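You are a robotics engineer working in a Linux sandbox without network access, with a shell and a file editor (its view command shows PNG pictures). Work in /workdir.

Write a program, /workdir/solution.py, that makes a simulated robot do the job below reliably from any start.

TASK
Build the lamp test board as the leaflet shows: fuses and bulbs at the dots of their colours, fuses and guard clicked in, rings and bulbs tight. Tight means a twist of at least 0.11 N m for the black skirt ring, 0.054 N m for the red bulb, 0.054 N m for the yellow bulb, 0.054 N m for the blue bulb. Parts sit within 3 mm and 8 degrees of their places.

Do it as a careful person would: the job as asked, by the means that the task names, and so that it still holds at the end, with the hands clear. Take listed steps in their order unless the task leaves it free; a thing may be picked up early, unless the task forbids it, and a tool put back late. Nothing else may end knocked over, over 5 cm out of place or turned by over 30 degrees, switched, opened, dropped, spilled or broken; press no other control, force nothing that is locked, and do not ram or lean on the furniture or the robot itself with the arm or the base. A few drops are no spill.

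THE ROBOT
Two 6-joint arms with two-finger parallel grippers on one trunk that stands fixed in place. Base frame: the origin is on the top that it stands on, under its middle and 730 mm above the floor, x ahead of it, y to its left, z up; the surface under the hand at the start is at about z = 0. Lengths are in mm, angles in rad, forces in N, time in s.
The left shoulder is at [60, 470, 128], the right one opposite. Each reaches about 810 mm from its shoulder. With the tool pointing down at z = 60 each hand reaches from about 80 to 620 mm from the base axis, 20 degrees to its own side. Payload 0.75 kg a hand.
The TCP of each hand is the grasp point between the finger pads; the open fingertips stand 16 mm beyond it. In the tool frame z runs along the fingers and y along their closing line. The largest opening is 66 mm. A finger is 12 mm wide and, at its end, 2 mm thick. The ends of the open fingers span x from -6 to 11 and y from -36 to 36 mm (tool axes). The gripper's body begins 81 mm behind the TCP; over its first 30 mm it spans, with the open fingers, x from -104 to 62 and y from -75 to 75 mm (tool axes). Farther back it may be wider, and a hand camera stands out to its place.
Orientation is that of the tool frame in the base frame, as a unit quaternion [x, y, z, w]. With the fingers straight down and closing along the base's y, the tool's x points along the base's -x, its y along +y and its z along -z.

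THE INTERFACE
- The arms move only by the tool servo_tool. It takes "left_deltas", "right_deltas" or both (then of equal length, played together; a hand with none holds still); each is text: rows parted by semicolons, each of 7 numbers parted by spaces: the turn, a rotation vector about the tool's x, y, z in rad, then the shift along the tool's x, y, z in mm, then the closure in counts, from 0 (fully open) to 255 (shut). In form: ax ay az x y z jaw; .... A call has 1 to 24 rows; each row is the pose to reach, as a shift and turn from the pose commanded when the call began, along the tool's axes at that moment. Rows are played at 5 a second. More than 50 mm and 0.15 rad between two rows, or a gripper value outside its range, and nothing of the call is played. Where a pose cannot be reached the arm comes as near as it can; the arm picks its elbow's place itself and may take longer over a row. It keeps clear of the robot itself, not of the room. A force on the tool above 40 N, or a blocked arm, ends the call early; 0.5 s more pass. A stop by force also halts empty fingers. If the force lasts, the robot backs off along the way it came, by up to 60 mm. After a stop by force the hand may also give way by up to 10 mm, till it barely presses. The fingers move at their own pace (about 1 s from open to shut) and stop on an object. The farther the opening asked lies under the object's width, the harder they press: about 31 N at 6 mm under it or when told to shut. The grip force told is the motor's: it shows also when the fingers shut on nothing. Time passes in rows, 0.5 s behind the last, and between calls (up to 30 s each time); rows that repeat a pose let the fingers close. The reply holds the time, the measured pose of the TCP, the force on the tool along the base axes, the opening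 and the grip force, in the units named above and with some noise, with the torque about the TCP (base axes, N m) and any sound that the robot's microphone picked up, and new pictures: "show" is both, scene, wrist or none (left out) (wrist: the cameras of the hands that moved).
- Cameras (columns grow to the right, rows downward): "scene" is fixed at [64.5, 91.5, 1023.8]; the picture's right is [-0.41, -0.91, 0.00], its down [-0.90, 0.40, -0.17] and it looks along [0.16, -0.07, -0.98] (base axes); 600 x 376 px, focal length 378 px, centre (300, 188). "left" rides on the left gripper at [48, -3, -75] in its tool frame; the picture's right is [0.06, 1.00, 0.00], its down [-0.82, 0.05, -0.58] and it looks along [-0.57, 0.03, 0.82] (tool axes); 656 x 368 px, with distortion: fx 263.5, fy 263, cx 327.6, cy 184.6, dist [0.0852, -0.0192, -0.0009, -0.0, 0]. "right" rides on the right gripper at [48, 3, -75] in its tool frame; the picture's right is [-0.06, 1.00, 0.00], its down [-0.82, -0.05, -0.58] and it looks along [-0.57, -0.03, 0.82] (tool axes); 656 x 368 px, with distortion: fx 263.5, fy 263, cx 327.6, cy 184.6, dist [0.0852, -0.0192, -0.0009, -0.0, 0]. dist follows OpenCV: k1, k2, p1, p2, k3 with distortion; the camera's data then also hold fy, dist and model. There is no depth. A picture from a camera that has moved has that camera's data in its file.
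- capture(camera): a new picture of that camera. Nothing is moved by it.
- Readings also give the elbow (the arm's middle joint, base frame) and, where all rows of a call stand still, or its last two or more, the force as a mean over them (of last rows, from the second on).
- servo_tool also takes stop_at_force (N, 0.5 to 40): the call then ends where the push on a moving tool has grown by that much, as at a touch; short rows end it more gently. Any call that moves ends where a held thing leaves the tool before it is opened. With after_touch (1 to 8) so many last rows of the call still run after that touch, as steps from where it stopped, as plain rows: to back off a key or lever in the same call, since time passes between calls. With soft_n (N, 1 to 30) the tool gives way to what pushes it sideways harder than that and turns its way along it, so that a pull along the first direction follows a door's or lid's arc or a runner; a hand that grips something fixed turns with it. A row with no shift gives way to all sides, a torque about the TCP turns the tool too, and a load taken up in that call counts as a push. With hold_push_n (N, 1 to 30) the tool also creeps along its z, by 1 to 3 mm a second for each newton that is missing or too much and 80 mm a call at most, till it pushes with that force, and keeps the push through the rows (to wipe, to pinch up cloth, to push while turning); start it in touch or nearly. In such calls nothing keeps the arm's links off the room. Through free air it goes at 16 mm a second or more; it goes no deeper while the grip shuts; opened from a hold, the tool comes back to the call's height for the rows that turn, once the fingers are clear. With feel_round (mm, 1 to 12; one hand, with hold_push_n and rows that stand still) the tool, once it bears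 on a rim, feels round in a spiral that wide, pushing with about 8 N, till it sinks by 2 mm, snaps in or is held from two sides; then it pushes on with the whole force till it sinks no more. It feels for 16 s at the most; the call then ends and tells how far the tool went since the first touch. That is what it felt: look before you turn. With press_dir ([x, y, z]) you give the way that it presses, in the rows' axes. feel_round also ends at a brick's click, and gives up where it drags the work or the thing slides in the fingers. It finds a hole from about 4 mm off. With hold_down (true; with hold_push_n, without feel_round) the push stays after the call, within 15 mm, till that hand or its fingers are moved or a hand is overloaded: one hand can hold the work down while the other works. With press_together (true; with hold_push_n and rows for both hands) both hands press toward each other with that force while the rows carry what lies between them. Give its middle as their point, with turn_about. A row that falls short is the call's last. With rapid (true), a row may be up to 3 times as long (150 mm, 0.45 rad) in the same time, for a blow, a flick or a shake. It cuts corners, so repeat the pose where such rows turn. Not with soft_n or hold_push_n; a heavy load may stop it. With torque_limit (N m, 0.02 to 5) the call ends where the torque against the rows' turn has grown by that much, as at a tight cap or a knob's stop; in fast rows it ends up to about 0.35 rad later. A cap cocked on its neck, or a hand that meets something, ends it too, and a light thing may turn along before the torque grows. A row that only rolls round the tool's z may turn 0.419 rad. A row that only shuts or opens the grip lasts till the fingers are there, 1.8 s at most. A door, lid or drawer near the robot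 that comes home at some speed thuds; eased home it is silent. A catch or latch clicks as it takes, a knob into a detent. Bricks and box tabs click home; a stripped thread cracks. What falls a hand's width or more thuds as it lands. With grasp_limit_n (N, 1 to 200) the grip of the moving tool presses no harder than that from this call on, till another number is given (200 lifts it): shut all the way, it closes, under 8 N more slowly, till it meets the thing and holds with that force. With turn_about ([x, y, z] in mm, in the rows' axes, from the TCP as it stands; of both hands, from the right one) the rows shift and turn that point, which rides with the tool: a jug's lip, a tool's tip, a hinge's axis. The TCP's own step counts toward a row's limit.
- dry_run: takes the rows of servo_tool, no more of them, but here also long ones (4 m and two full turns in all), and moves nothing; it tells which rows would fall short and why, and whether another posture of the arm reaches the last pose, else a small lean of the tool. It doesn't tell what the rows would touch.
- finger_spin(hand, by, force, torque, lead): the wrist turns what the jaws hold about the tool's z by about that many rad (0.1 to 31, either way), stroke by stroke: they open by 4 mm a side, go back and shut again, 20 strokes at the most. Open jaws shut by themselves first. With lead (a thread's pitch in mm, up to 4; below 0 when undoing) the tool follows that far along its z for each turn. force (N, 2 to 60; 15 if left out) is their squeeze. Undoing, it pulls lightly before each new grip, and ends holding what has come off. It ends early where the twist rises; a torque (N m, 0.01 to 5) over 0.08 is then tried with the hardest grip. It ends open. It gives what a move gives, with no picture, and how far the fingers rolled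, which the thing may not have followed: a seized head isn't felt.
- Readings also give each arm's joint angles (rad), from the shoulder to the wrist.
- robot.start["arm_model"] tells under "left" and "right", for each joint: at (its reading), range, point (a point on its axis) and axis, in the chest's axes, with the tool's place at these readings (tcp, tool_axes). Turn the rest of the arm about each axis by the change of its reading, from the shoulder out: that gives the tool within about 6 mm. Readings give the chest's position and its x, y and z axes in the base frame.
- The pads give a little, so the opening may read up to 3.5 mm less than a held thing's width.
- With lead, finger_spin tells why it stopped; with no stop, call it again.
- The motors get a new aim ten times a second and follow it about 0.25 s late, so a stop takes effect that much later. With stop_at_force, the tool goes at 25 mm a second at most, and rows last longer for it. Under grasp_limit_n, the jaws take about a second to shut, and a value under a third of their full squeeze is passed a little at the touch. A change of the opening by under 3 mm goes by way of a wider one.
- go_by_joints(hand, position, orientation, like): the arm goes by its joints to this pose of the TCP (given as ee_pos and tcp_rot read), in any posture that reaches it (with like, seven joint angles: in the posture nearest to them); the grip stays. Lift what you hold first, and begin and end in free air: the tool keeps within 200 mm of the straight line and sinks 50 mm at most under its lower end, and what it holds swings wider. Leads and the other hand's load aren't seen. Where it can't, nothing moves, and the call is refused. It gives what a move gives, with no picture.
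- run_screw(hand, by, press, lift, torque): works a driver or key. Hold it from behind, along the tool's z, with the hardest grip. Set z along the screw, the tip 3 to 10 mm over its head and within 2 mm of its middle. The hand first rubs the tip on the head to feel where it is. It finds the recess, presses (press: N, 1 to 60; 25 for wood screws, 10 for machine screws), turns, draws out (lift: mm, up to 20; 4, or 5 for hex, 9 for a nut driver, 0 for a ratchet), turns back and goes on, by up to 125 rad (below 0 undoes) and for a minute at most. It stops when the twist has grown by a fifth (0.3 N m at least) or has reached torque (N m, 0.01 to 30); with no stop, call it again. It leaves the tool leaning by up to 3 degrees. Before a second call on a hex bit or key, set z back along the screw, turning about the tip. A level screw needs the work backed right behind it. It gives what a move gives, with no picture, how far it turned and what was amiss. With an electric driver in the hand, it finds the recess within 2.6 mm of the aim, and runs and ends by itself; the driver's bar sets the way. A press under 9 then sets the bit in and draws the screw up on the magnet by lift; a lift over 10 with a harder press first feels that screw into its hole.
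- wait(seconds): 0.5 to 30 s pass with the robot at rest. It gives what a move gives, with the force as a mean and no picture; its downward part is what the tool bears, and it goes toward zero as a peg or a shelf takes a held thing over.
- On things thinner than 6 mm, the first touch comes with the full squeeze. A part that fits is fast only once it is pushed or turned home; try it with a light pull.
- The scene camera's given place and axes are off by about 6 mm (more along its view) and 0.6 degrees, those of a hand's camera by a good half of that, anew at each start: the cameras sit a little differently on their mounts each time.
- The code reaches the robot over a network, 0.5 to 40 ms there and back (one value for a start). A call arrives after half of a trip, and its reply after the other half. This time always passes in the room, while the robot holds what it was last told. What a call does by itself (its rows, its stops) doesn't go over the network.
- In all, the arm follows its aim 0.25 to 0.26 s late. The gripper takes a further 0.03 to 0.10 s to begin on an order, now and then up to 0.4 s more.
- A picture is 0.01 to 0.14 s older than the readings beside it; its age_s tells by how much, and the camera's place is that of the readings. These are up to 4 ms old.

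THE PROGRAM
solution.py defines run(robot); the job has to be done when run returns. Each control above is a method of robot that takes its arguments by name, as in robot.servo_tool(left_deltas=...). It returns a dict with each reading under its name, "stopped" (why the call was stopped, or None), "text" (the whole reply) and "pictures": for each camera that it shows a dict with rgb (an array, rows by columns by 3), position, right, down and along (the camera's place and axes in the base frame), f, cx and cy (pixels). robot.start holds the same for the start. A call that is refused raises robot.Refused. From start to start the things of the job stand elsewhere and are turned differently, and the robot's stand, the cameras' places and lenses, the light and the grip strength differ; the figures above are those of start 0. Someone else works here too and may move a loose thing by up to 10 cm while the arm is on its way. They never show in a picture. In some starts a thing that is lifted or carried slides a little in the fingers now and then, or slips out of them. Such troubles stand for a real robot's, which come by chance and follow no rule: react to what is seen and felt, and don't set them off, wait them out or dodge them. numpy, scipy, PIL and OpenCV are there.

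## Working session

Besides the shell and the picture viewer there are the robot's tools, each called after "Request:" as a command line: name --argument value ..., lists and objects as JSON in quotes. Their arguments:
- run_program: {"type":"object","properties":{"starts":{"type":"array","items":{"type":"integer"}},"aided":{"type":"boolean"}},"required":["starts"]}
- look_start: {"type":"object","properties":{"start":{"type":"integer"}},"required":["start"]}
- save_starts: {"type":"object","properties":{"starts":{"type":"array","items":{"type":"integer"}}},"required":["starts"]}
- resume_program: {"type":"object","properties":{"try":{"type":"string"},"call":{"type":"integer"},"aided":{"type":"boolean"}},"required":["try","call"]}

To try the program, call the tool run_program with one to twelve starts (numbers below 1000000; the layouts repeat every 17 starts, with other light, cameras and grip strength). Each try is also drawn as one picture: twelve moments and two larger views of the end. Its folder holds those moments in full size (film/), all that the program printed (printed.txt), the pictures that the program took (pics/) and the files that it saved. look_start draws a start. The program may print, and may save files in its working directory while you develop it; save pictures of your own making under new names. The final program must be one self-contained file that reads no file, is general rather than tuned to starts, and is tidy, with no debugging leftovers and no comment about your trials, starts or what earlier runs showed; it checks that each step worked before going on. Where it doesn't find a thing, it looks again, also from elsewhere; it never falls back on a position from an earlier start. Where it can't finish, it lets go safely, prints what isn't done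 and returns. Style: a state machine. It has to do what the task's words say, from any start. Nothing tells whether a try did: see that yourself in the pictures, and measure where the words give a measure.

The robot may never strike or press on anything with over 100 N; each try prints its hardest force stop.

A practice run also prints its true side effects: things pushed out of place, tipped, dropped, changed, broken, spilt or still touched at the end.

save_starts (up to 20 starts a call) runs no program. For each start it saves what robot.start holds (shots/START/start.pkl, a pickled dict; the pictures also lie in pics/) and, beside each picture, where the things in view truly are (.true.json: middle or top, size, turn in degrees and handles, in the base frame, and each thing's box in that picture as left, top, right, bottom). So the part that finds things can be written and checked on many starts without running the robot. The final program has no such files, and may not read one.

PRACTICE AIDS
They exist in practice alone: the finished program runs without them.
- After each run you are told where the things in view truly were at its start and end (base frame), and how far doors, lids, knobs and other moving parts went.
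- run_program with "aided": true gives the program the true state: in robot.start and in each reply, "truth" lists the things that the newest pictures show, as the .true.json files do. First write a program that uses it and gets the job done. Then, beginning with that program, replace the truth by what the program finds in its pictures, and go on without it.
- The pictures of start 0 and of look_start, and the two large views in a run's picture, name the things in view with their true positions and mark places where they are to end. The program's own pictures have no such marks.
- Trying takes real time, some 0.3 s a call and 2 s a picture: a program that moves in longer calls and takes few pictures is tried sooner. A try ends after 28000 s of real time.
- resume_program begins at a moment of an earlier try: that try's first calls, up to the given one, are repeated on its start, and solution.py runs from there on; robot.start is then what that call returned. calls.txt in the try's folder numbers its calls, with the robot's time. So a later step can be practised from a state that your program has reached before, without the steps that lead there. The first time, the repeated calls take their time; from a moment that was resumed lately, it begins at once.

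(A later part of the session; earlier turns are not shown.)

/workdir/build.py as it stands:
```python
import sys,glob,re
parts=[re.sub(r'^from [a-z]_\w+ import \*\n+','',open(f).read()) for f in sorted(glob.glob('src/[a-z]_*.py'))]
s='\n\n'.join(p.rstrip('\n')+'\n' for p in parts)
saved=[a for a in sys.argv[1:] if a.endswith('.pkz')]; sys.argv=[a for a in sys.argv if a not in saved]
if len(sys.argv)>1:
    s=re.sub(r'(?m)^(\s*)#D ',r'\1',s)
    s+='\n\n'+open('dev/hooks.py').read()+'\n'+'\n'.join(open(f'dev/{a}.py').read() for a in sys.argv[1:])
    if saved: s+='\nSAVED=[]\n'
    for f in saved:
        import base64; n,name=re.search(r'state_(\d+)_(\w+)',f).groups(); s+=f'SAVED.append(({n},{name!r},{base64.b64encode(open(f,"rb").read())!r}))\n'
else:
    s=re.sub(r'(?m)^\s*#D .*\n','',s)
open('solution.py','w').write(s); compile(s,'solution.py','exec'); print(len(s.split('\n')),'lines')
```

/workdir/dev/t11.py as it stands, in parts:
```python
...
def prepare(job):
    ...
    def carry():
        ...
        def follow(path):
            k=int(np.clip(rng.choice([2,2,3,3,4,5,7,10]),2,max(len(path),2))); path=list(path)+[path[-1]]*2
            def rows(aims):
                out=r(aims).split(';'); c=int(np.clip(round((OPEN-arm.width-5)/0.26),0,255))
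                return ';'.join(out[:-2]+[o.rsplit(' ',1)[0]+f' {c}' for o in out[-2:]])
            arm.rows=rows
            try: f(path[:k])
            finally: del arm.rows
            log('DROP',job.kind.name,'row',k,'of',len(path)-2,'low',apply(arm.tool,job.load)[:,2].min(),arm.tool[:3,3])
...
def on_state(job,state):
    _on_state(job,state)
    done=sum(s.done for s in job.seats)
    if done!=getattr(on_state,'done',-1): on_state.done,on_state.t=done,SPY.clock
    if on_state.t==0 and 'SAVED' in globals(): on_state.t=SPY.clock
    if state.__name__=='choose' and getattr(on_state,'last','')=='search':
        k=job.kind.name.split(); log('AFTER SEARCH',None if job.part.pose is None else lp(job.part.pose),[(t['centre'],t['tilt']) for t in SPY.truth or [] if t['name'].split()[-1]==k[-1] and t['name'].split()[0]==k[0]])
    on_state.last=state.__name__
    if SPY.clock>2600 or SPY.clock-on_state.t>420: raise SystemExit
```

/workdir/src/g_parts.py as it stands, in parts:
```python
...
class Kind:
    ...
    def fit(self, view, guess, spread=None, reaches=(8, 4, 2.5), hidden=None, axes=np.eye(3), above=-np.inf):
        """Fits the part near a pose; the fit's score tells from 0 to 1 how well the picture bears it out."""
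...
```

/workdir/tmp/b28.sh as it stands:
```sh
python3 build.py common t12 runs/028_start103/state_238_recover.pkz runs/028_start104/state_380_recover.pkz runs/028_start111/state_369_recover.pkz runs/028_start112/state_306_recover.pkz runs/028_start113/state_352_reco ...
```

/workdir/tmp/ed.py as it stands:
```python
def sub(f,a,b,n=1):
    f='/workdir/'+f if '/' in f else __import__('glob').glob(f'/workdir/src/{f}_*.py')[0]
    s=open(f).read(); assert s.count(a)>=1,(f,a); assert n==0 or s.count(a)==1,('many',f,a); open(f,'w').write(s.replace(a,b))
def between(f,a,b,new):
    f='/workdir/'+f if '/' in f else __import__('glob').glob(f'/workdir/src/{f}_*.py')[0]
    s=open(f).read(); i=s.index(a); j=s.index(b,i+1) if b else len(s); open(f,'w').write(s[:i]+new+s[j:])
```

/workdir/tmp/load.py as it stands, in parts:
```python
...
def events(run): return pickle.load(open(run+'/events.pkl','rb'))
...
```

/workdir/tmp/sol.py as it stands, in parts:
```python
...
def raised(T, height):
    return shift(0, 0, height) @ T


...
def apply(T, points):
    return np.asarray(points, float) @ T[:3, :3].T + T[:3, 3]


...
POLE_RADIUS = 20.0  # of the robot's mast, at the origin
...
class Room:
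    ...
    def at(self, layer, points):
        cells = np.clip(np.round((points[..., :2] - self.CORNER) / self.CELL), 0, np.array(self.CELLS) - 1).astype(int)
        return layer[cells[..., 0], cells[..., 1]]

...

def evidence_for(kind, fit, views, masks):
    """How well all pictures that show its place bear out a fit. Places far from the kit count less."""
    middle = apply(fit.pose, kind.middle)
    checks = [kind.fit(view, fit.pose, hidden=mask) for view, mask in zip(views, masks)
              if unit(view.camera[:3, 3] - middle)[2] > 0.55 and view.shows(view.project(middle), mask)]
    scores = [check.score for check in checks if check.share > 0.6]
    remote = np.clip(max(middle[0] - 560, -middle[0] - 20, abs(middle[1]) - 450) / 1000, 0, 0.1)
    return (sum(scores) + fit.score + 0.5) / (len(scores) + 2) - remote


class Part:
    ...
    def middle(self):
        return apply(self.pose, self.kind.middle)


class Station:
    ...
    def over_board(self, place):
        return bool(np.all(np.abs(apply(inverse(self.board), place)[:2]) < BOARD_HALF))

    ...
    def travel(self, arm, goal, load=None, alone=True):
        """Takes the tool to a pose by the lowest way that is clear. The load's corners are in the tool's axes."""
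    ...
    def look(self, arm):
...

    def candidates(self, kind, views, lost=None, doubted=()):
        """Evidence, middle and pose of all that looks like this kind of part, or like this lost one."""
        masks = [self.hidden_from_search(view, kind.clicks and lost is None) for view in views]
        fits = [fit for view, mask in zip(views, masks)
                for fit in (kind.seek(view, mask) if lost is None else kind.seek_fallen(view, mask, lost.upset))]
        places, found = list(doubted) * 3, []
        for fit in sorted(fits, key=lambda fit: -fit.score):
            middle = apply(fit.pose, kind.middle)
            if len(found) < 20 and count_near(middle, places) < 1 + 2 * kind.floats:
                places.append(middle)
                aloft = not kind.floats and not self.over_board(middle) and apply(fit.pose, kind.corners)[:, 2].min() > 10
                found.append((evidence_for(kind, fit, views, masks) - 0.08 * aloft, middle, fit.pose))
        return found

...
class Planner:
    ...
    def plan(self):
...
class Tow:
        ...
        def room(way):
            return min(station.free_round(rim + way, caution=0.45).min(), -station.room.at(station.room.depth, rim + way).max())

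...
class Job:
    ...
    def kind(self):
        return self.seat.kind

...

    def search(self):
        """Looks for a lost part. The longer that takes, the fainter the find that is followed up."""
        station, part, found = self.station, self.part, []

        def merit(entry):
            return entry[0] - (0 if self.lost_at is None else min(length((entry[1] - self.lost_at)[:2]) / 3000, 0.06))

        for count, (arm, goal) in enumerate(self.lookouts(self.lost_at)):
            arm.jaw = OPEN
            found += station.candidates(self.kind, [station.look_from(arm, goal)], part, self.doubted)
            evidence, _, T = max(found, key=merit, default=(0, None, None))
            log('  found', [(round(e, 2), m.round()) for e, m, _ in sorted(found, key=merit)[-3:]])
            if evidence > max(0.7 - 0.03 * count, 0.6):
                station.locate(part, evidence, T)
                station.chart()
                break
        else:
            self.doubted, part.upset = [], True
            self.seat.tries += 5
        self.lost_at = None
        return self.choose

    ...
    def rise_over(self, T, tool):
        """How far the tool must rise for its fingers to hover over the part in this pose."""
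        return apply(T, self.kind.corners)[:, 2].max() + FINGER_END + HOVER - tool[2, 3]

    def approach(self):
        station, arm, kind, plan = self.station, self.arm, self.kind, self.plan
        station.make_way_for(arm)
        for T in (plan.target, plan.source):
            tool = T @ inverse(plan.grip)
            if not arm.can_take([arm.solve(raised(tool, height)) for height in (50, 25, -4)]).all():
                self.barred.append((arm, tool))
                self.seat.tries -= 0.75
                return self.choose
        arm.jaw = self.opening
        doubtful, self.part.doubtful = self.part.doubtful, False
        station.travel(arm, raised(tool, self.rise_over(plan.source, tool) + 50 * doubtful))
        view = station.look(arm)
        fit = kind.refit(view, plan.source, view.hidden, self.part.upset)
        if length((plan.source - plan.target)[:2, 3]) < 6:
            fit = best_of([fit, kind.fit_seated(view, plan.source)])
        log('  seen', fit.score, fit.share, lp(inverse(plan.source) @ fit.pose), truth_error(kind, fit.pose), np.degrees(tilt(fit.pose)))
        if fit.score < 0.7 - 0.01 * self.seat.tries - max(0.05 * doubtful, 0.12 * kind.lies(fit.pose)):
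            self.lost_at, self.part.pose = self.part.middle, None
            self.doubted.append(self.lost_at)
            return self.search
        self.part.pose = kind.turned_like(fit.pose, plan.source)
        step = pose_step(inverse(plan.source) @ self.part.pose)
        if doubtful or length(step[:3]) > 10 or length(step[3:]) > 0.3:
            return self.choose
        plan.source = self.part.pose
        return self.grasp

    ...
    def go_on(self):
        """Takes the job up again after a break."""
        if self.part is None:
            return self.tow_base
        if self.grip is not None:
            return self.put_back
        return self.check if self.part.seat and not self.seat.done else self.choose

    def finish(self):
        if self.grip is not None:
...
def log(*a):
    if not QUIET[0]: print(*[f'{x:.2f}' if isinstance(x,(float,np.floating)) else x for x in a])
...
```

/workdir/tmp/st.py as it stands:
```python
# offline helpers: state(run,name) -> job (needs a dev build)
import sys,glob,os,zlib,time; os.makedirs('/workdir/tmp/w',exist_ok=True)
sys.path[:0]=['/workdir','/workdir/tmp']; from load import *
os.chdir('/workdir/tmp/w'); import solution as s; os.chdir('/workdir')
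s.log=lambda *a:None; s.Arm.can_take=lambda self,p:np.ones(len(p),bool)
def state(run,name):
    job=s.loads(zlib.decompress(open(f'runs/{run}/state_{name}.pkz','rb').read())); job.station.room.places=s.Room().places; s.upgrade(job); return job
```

```bash
cd /workdir && cat src/f_room.py
```

```text
from e_board import *

# ---------------------------------------------------------------- what stands in the way

POLE_RADIUS = 20.0  # of the robot's mast, at the origin
STAND_HALF = 560.0  # a wall may stand right beside the robot, so the elbows stay within its width
CLUTTER_TOP, CLUTTER_SLOPE = 35.0, 2.0  # unknown things: their height at the rim, and its rise inward


def box(half_x, half_y, bottom, top):
    return np.array(list(itertools.product((-half_x, half_x), (-half_y, half_y), (bottom, top))), float)


def lathe(*profile):
    """Corners of a round body from its (radius, height) pairs."""
    return np.vstack([circle(Z * height, radius * 1.01, count=16).points for radius, height in profile])


def hand_points(width):
    """Points on the outside of the gripper, in the tool's axes."""
    finger = [(x, y, z) for z, xs, ys in ((15.5, (-1, 8.5), (0, 2)), (7, (-4.5, 10), (1, 5.7)), (-2, (-7.5, 12), (2, 9.6)),
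                                          (-15, (-12, 15), (3, 15)), (-32, (-18, 18), (5, 23)),
                                          (-55, (-27, 32), (7, 26))) for x in xs for y in ys]
    body = [(x, y, -81) for x in (-35, 0, 35) for y in (-75, -40, 0, 40, 75)]
    brackets = [(x, y, z) for x, z in ((-104, -81), (-70, -81), (65, -62), (80, -85)) for y in (-25, 25)]
    return np.vstack(on_fingers(finger, width) + [body, brackets])


class Solids:
    """Upright prisms round sets of corners."""

    def __init__(self, bodies):
        angles = np.arange(16) * np.pi / 8
        turns = [np.radians(cv2.minAreaRect(body[:, :2].astype(np.float32))[2]) + angles for body in bodies]
        self.normals = np.array([[np.cos(a), np.sin(a)] for a in turns]).reshape(-1, 2, 16)
        self.extents = np.array([(body[:, :2] @ n).max(0) for body, n in zip(bodies, self.normals)]).reshape(-1, 1, 16)
        self.tops = np.array([body[:, 2].max() for body in bodies]).reshape(-1, 1)

    def clearances(self, points):
        aside = (points[:, :2] @ self.normals - self.extents).max(2)
        return np.maximum(aside, points[:, 2] - self.tops).min(0, initial=100.0)


class Room:
    """A map of the table: where it is bare, and where things stand that are no part of the job."""

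    CELL, CORNER, CELLS = 4.0, np.array([-120.0, -720.0]), (200, 360)

    def __init__(self):
        cells = np.stack(np.meshgrid(*map(np.arange, self.CELLS), indexing="ij"), -1)
        self.places = np.dstack([self.CORNER + cells * self.CELL, np.zeros(self.CELLS)])
        self.depth = np.full(self.CELLS, -100.0)
        self.bare = np.zeros(self.CELLS)

    def inset(self, mask):
        return cv2.distanceTransform(mask.astype(np.uint8), cv2.DIST_L2, 5) * self.CELL

    def chart(self, views, known_in):
        """Maps the table from pictures; known_in(view) masks the job's own things."""
        wood, other, seen = np.zeros((3,) + self.CELLS)
        for view in views:
            pixels = view.project(self.places)
            shown = view.shows(pixels) & (unit(view.camera[:3, 3] - self.places)[..., 2] > 0.45)
            open_to_view = shown & view.shows(pixels, known_in(view))
            wooden = view.sample(view.wooden().astype(np.uint8), pixels, cv2.INTER_NEAREST) > 0
            steepness = unit(view.camera[:3, 3] - self.places)[..., 2] ** 6
            wood += steepness * (open_to_view & wooden)
            other += steepness * (open_to_view & ~wooden)
            seen += shown
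        free = cv2.morphologyEx(((seen > 0) & (wood >= 0.7 * other)).astype(np.uint8), cv2.MORPH_CLOSE, np.ones((2, 2)))
        _, labels, boxes, _ = cv2.connectedComponentsWithStats(free, connectivity=4)
        free = labels == 1 + boxes[1:, 4].argmax()
        self.depth = self.inset(~free) - self.inset(free)
        self.bare = self.inset(free & (wood >= 2 * other))

    def at(self, layer, points):
        cells = np.clip(np.round((points[..., :2] - self.CORNER) / self.CELL), 0, np.array(self.CELLS) - 1).astype(int)
        return layer[cells[..., 0], cells[..., 1]]

    def clearance(self, points):
        """How far points keep from the unknown things and from the robot's mast."""
        depth, height = self.at(self.depth, points), points[:, 2]
        low = np.maximum(-depth, height - CLUTTER_TOP)
        leaning = (height - CLUTTER_SLOPE * np.minimum(depth, 150)) / np.hypot(1, CLUTTER_SLOPE)
        return float(min(low.min(), leaning.min(), np.hypot(points[:, 0], points[:, 1]).min() - POLE_RADIUS))


def arm_clearance(arm, q):
    """How far the arm's links keep from the robot's mast and from where a wall may stand."""
    q = q + arm.offsets
    tool, joints, _ = arm.chain.frames(q)
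    crook = joints[0] + turn(Z * q[0] * arm.chain.sense) @ turn(Y * q[1]) @ (Z * arm.chain.upper[2])
    links = np.vstack([np.linspace(joints[2], joints[4], 8), np.linspace(joints[4], apply(tool, -81 * Z), 4)])
    return min(np.hypot(links[:, 0], links[:, 1]).min() - POLE_RADIUS - 40, STAND_HALF - abs(crook[1]) - 10)
```

```bash
cd /workdir && cat runs/02[145]_*/log.txt runs/028*/log.txt | grep PLAN | sed -E 's/.* ([0-9]+\.[0-9]+) (left|right) .*/\1/' | sort -n | tail -22 | tr '\n' ' '; grep -E 'PLAN.* [0-9]{2,}\.[0-9]+ (left|right)' runs/02[458]_*/log.txt | cut -c1-110
```

```text
60.33 64.00 64.98 65.28 65.74 68.10 70.34 80.71 83.11 83.12 83.92 90.70 164.33 178.66 203.04 223.94 263.96 264.41 336.28 362.37 487.28 529.47 runs/024_start74/log.txt:[298 p57 445s] PLAN brass shell at the blue dot 12.77 right False [ -10.8 -273.4    0
runs/028_start104/log.txt:[453 p85 686s] PLAN brass shell at the red dot 223.94 right True [533.4 -81.5  -3.4 
runs/028_start104/log.txt:[616 p149 1097s] PLAN brass shell at the red dot 362.37 right True [ 547.5 -113.4   
runs/028_start104/log.txt:[620 p150 1103s] PLAN brass shell at the red dot 529.47 right True [ 561.  -109.6   
runs/028_start105/log.txt:[619 p83 866s] PLAN black ring at the red dot 11.28 left True [-31.7  29.3   2.2  -5
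runs/028_start105/log.txt:[621 p83 866s] PLAN black ring at the red dot 11.38 left True [ -31.7   29.3    2.2 
runs/028_start105/log.txt:[623 p83 866s] PLAN black ring at the red dot 11.62 left True [-31.7  29.3   2.2  12
runs/028_start105/log.txt:[625 p83 866s] PLAN black ring at the red dot 11.64 left True [-31.7  29.3   2.2   8
runs/028_start105/log.txt:[627 p83 866s] PLAN black ring at the red dot 11.95 left True [-31.7  29.3   2.2  -3
runs/028_start105/log.txt:[629 p83 866s] PLAN black ring at the red dot 11.99 left True [-31.7  29.3   2.2 -11
runs/028_start105/log.txt:[631 p83 866s] PLAN black ring at the red dot 19.12 left True [ -31.7   29.3    2.2 
runs/028_start105/log.txt:[633 p83 866s] PLAN black ring at the red dot 20.99 left True [-31.7  29.3   2.2  20
runs/028_start105/log.txt:[635 p83 866s] PLAN black ring at the red dot 21.49 right False [-31.7  29.3   2.2  
runs/028_start105/log.txt:[638 p83 888s] PLAN black ring at the red dot 22.44 right False [ -31.7   29.3    2.
runs/028_start105/log.txt:[640 p83 888s] PLAN black ring at the red dot 24.36 left True [-31.7  29.3   2.2  12
runs/028_start105/log.txt:[642 p83 888s] PLAN black ring at the red dot 27.22 left True [-31.7  29.3   2.2 -11
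runs/028_start105/log.txt:[644 p83 888s] PLAN black ring at the red dot 30.00 left True [-31.7  29.3   2.2   6
runs/028_start105/log.txt:[646 p83 888s] PLAN black ring at the red dot 30.87 left True [-31.7  29.3   2.2  16
runs/028_start105/log.txt:[648 p83 888s] PLAN black ring at the red dot 31.88 left True [-31.7  29.3   2.2  -1
runs/028_start105/log.txt:[650 p83 888s] PLAN black ring at the red dot 32.57 left True [-31.7  29.3   2.2   0
runs/028_start105/log.txt:[652 p83 888s] PLAN black ring at the red dot 33.22 left True [-31.7  29.3   2.2   6
runs/028_start105/log.txt:[654 p83 888s] PLAN black ring at the red dot 33.43 right False [-31.7  29.3   2.2  
runs/028_start105/log.txt:[656 p83 888s] PLAN black ring at the red dot 33.87 left True [-31.7  29.3   2.2  -7
runs/028_start105/log.txt:[658 p83 888s] PLAN black ring at the red dot 33.90 right False [-31.7  29.3   2.2  
runs/028_start105/log.txt:[660 p83 888s] PLAN black ring at the red dot 33.95 left True [ -31.7   29.3    2.2 
runs/028_start105/log.txt:[662 p83 888s] PLAN black ring at the red dot 34.52 left True [-31.7  29.3   2.2  23
runs/028_start105/log.txt:[664 p83 888s] PLAN black ring at the red dot 34.81 left True [ -31.7   29.3    2.2 
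runs/028_start105/log.txt:[666 p83 888s] PLAN black ring at the red dot 34.82 left True [ -31.7   29.3    2.2 
runs/028_start105/log.txt:[668 p83 888s] PLAN black ring at the red dot 35.77 right False [-31.7  29.3   2.2  
runs/028_start105/log.txt:[670 p83 888s] PLAN black ring at the red dot 36.13 left True [-31.7  29.3   2.2   0
runs/028_start105/log.txt:[672 p83 888s] PLAN black ring at the red dot 36.21 right False [-31.7  29.3   2.2  
runs/028_start105/log.txt:[674 p83 888s] PLAN black ring at the red dot 36.28 right False [ -31.7   29.3    2.
runs/028_start105/log.txt:[676 p83 888s] PLAN black ring at the red dot 36.30 left True [-31.7  29.3   2.2   2
runs/028_start105/log.txt:[678 p83 888s] PLAN black ring at the red dot 36.33 left True [-31.7  29.3   2.2   4
runs/028_start105/log.txt:[680 p83 888s] PLAN black ring at the red dot 36.90 right False [ -31.7   29.3    2.
runs/028_start105/log.txt:[682 p83 888s] PLAN black ring at the red dot 37.64 left True [-31.7  29.3   2.2  -1
runs/028_start105/log.txt:[684 p83 888s] PLAN black ring at the red dot 38.17 right False [-31.7  29.3   2.2  
runs/028_start105/log.txt:[686 p83 888s] PLAN black ring at the red dot 38.39 right False [-31.7  29.3   2.2  
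runs/028_start105/log.txt:[688 p83 888s] PLAN black ring at the red dot 38.74 right False [-31.7  29.3   2.2  
runs/028_start105/log.txt:[690 p83 888s] PLAN black ring at the red dot 39.27 right False [-31.7  29.3   2.2  
runs/028_start105/log.txt:[692 p83 888s] PLAN black ring at the red dot 42.82 left True [-31.7  29.3   2.2  -7
runs/028_start105/log.txt:[694 p83 888s] PLAN black ring at the red dot 45.61 right False [ -31.7   29.3    2.
runs/028_start105/log.txt:[696 p83 888s] PLAN black ring at the red dot 48.69 left True [-31.7  29.3   2.2   2
runs/028_start105/log.txt:[698 p83 888s] PLAN black ring at the red dot 51.25 left True [-31.7  29.3   2.2  -3
runs/028_start105/log.txt:[700 p83 888s] PLAN black ring at the red dot 51.45 left True [ -31.7   29.3    2.2 
runs/028_start105/log.txt:[702 p83 888s] PLAN black ring at the red dot 54.63 left True [ -31.7   29.3    2.2 
runs/028_start105/log.txt:[704 p83 888s] PLAN black ring at the red dot 56.28 right False [ -31.7   29.3    2.
runs/028_start105/log.txt:[706 p83 888s] PLAN black ring at the red dot 58.48 left True [-31.7  29.3   2.2  23
runs/028_start105/log.txt:[708 p83 888s] PLAN black ring at the red dot 60.33 right False [-31.7  29.3   2.2  
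runs/028_start105/log.txt:[710 p83 888s] PLAN black ring at the red dot 64.00 left True [-31.7  29.3   2.2  20
runs/028_start105/log.txt:[712 p83 888s] PLAN black ring at the red dot 64.98 left True [ -31.7   29.3    2.2 
runs/028_start105/log.txt:[714 p83 888s] PLAN black ring at the red dot 65.28 right False [-31.7  29.3   2.2  
runs/028_start105/log.txt:[716 p83 888s] PLAN black ring at the red dot 65.74 left True [-31.7  29.3   2.2  23
runs/028_start105/log.txt:[718 p83 888s] PLAN black ring at the red dot 68.10 left True [-31.7  29.3   2.2  18
runs/028_start105/log.txt:[720 p83 888s] PLAN black ring at the red dot 70.34 right False [-31.7  29.3   2.2  
runs/028_start105/log.txt:[722 p83 888s] PLAN black ring at the red dot 80.71 left True [-31.7  29.3   2.2  -1
runs/028_start105/log.txt:[724 p83 888s] PLAN black ring at the red dot 83.11 left True [-31.7  29.3   2.2   8
runs/028_start105/log.txt:[726 p83 888s] PLAN black ring at the red dot 83.12 left True [-31.7  29.3   2.2  14
runs/028_start105/log.txt:[728 p83 888s] PLAN black ring at the red dot 83.92 left True [-31.7  29.3   2.2   4
runs/028_start111/log.txt:[487 p83 729s] PLAN brass shell at the red dot 178.66 right False [603.3 -11.    8.1
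runs/028_start111/log.txt:[541 p104 865s] PLAN brass shell at the red dot 164.33 right False [600.2 -47.2  13.
runs/028_start111/log.txt:[548 p105 884s] PLAN brass shell at the red dot 90.70 right False [576.5 -21.3  -6. 
runs/028_start111/log.txt:[555 p107 895s] PLAN brass shell at the red dot 264.41 right False [611.1   9.4   1.
runs/028_start112/log.txt:[463 p100 758s] PLAN brass shell at the blue dot 203.04 right True [606.  -95.4   0.
runs/028_start113/log.txt:[447 p88 687s] PLAN brass shell at the red dot 263.96 right False [558.  -73.   -0.2
runs/028_start113/log.txt:[500 p111 834s] PLAN brass shell at the red dot 487.28 right False [584.6 -40.5  -4.
```

```bash
cd /workdir && sh tmp/b28.sh && cat > tmp/dp.py <<'EOF'
from st import *
import re
for run in sorted(glob.glob('runs/028_*'))+sorted(glob.glob('runs/02[45]_*')):
    f=min(glob.glob(run+'/state_*_choose.pkz'),key=lambda f:int(f.split('_')[-2])); n=f.split('state_')[1][:-4]; job=state(run[5:],n); R=job.station.room; out=''
    for l in open(run+'/log.txt'):
        m=re.search(r'^\[(\d+).* stock (\w+ \w+) ([\d.]+) \(none at \[(.*?)\]',l)
        if m and int(m[1])>int(n.split('_')[0]) and float(m[3])>.6:
            p=np.array(m[4].split(),float); out+=f" {m[2].split()[1]}{m[3]}@{p[0]:.0f},{p[1]:.0f}:{R.at(R.depth,p):.0f}"
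    E=events(run); d=max(R.at(R.depth,np.array(t['centre'])) for e in E for t in e.get('truth') or [] if t['name'].split()[-1] in('foot','shell','ring','bulb','fuse','guard'))
    print(run[5:],f'real max depth {d:.0f} |',out)
EOF
cd tmp; python3 dp.py
```

```text
2633 lines
028_start103 real max depth -9 | 
028_start104 real max depth -36 |  shell0.67@52,-154:-120 shell0.63@357,-152:-120 shell0.65@533,-81:56 shell0.61@53,-153:-120 shell0.61@362,-155:-116 shell0.63@357,-125:-120 shell0.61@358,-170:-114 shell0.68@548,-113:72
028_start105 real max depth -37 | 
028_start106 real max depth -47 |  guard0.83@466,-58:-84
028_start107 real max depth -48 |  fuse0.62@402,-388:-6 fuse0.62@418,-381:8 fuse0.61@402,-388:-6
028_start108 real max depth -40 |  fuse0.61@548,-125:-14 fuse0.61@543,-442:52 shell0.63@318,-55:-167
028_start110 real max depth -16 |  guard0.75@476,-191:-4 guard0.63@709,400:-184 guard0.66@458,-158:-26 guard0.65@465,-216:-16 guard0.63@457,-215:-24 guard0.61@707,271:-68
028_start111 real max depth -76 |  shell0.67@476,138:-80 shell0.62@422,-33:-132 shell0.64@416,-75:-140 shell0.61@412,27:-144 shell0.61@603,-11:52 shell0.63@600,-47:45 shell0.61@620,-63:66 shell0.61@405,-14:-152 shell0.63@415,0:-140 shell0.61@629,-72:64
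028_start112 real max depth -60 |  shell0.62@411,-207:-136 shell0.64@413,-156:-140 shell0.61@606,-95:58 shell0.62@418,130:-144 shell0.61@416,-86:-136 shell0.61@412,-206:-136 shell0.61@417,-121:-136
028_start113 real max depth -32 |  shell0.61@569,-1:68 shell0.64@358,-52:-142 shell0.61@355,-4:-147 shell0.67@359,-113:-140 shell0.68@543,-104:45 shell0.61@356,-4:-147 shell0.63@558,-73:62 shell0.65@585,-41:84 shell0.66@394,205:-108 shell0.63@355,-84:-144
024_start68 real max depth -43 | 
024_start69 real max depth -56 | 
024_start70 real max depth -36 | 
024_start71 real max depth -36 | 
024_start72 real max depth -48 | 
024_start73 real max depth -48 | 
024_start74 real max depth -4 | 
024_start76 real max depth -52 | 
024_start77 real max depth -14 | 
024_start80 real max depth -51 | 
024_start82 real max depth -60 | 
025_start102 real max depth -43 |  fuse0.66@550,116:68 fuse0.63@553,120:69
025_start39 real max depth -48 | 
025_start65 real max depth -60 | 
025_start75 real max depth -36 |  fuse0.69@340,-33:-208
025_start78 real max depth -63 | 
025_start79 real max depth -36 | 
025_start81 real max depth -42 | 
025_start83 real max depth -48 | 
025_start84 real max depth -44 | 
025_start85 real max depth -25 | 
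025_start97 real max depth -48 | 
```

```bash
cd /workdir/tmp && cat > e65.py <<'EOF'
from ed import *
sub('h',"""def evidence_for(kind, fit, views, masks):
    \"\"\"How well all pictures that show its place bear out a fit. Places far from the kit count less.\"\"\"
""","""def evidence_for(kind, fit, views, masks):
    \"\"\"How well all pictures that show its place bear out a fit.\"\"\"
""")
sub('h',"""    remote = np.clip(max(middle[0] - 560, -middle[0] - 20, abs(middle[1]) - 450) / 1000, 0, 0.1)
    return (sum(scores) + fit.score + 0.5) / (len(scores) + 2) - remote
""","""    return (sum(scores) + fit.score + 0.5) / (len(scores) + 2)
""")
sub('h',"""                aloft = not kind.floats and not self.over_board(middle) and apply(fit.pose, kind.corners)[:, 2].min() > 10
                found.append((evidence_for(kind, fit, views, masks) - 0.08 * aloft, middle, fit.pose))
""","""                found.append((evidence_for(kind, fit, views, masks) - self.oddness(kind, fit.pose), middle, fit.pose))
""")
sub('h',"""    def candidates(self""","""    def oddness(self, kind, T):
        \"\"\"By how much a find counts less for being far from the kit, in the air or inside something else.\"\"\"
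        x, y, _ = middle = apply(T, kind.middle)
        remote = np.clip(max(x - 560, -x - 20, abs(y) - 450), 0, 100) + max(x - 640, 0)
        aloft = not kind.floats and not self.over_board(middle) and apply(T, kind.corners)[:, 2].min() > 10
        buried = max(self.room.at(self.room.depth, middle) - 25, POLE_RADIUS + 40 - np.hypot(x, y), 0)
        return remote / 1000 + 0.08 * aloft + buried / 100

    def candidates(self""")
sub('j',"""        doubtful, self.part.doubtful = self.part.doubtful, False
        station.travel(arm, raised(tool, self.rise_over(plan.source, tool) + 50 * doubtful))
        view = station.look(arm)
""","""        station.travel(arm, raised(tool, self.rise_over(plan.source, tool) + 50 * self.part.doubtful))
        view = station.look(arm)
        doubtful, self.part.doubtful = self.part.doubtful, False
""")
sub('j',"""            self.lost_at, self.part.pose = self.part.middle, None
            self.doubted.append(self.lost_at)
            return self.search
""","""            return self.miss_part
""")
sub('j',"""    def search(self):
""","""    def miss_part(self):
        \"\"\"The part is not where it was thought to be.\"\"\"
        self.lost_at, self.part.pose, self.part.doubtful = self.part.middle, None, False
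        self.doubted.append(self.lost_at)
        return self.search

    def search(self):
""")
sub('j',"""            return self.put_back
        return self.check if self.part.seat""","""            return self.put_back
        if self.part.doubtful and self.part.pose is not None:
            return self.miss_part
        return self.check if self.part.seat""")
EOF
python3 e65.py; cd ..; cat > dev/t13.py <<'EOF'
DROP_P=dict(Foot=.8,Fuse=.12,Guard=.2,Shell=.25,Ring=.25,Bulb=.2)
EOF
sed -i 's/rng.choice(\[2,2,3,3,4,5,7,10\])/rng.choice([2,2,2,3,3,4,5,7])/; s/SPY.clock>2600 or SPY.clock-on_state.t>420/SPY.clock>3200 or SPY.clock-on_state.t>600/' dev/t11.py
python3 build.py common t11 t13 && python3 tmp/sim.py 0 2>&1 | tail -5
```

```text
2659 lines
[330 p296 0s] AFTER SEARCH None [([402.0, -59.0, 14.0], 0)]
[330 p296 0s] -- finish
[331 p296 0s] -- report
[331 p296 0s] real 73.74 cpu 74.11 MB 361
```

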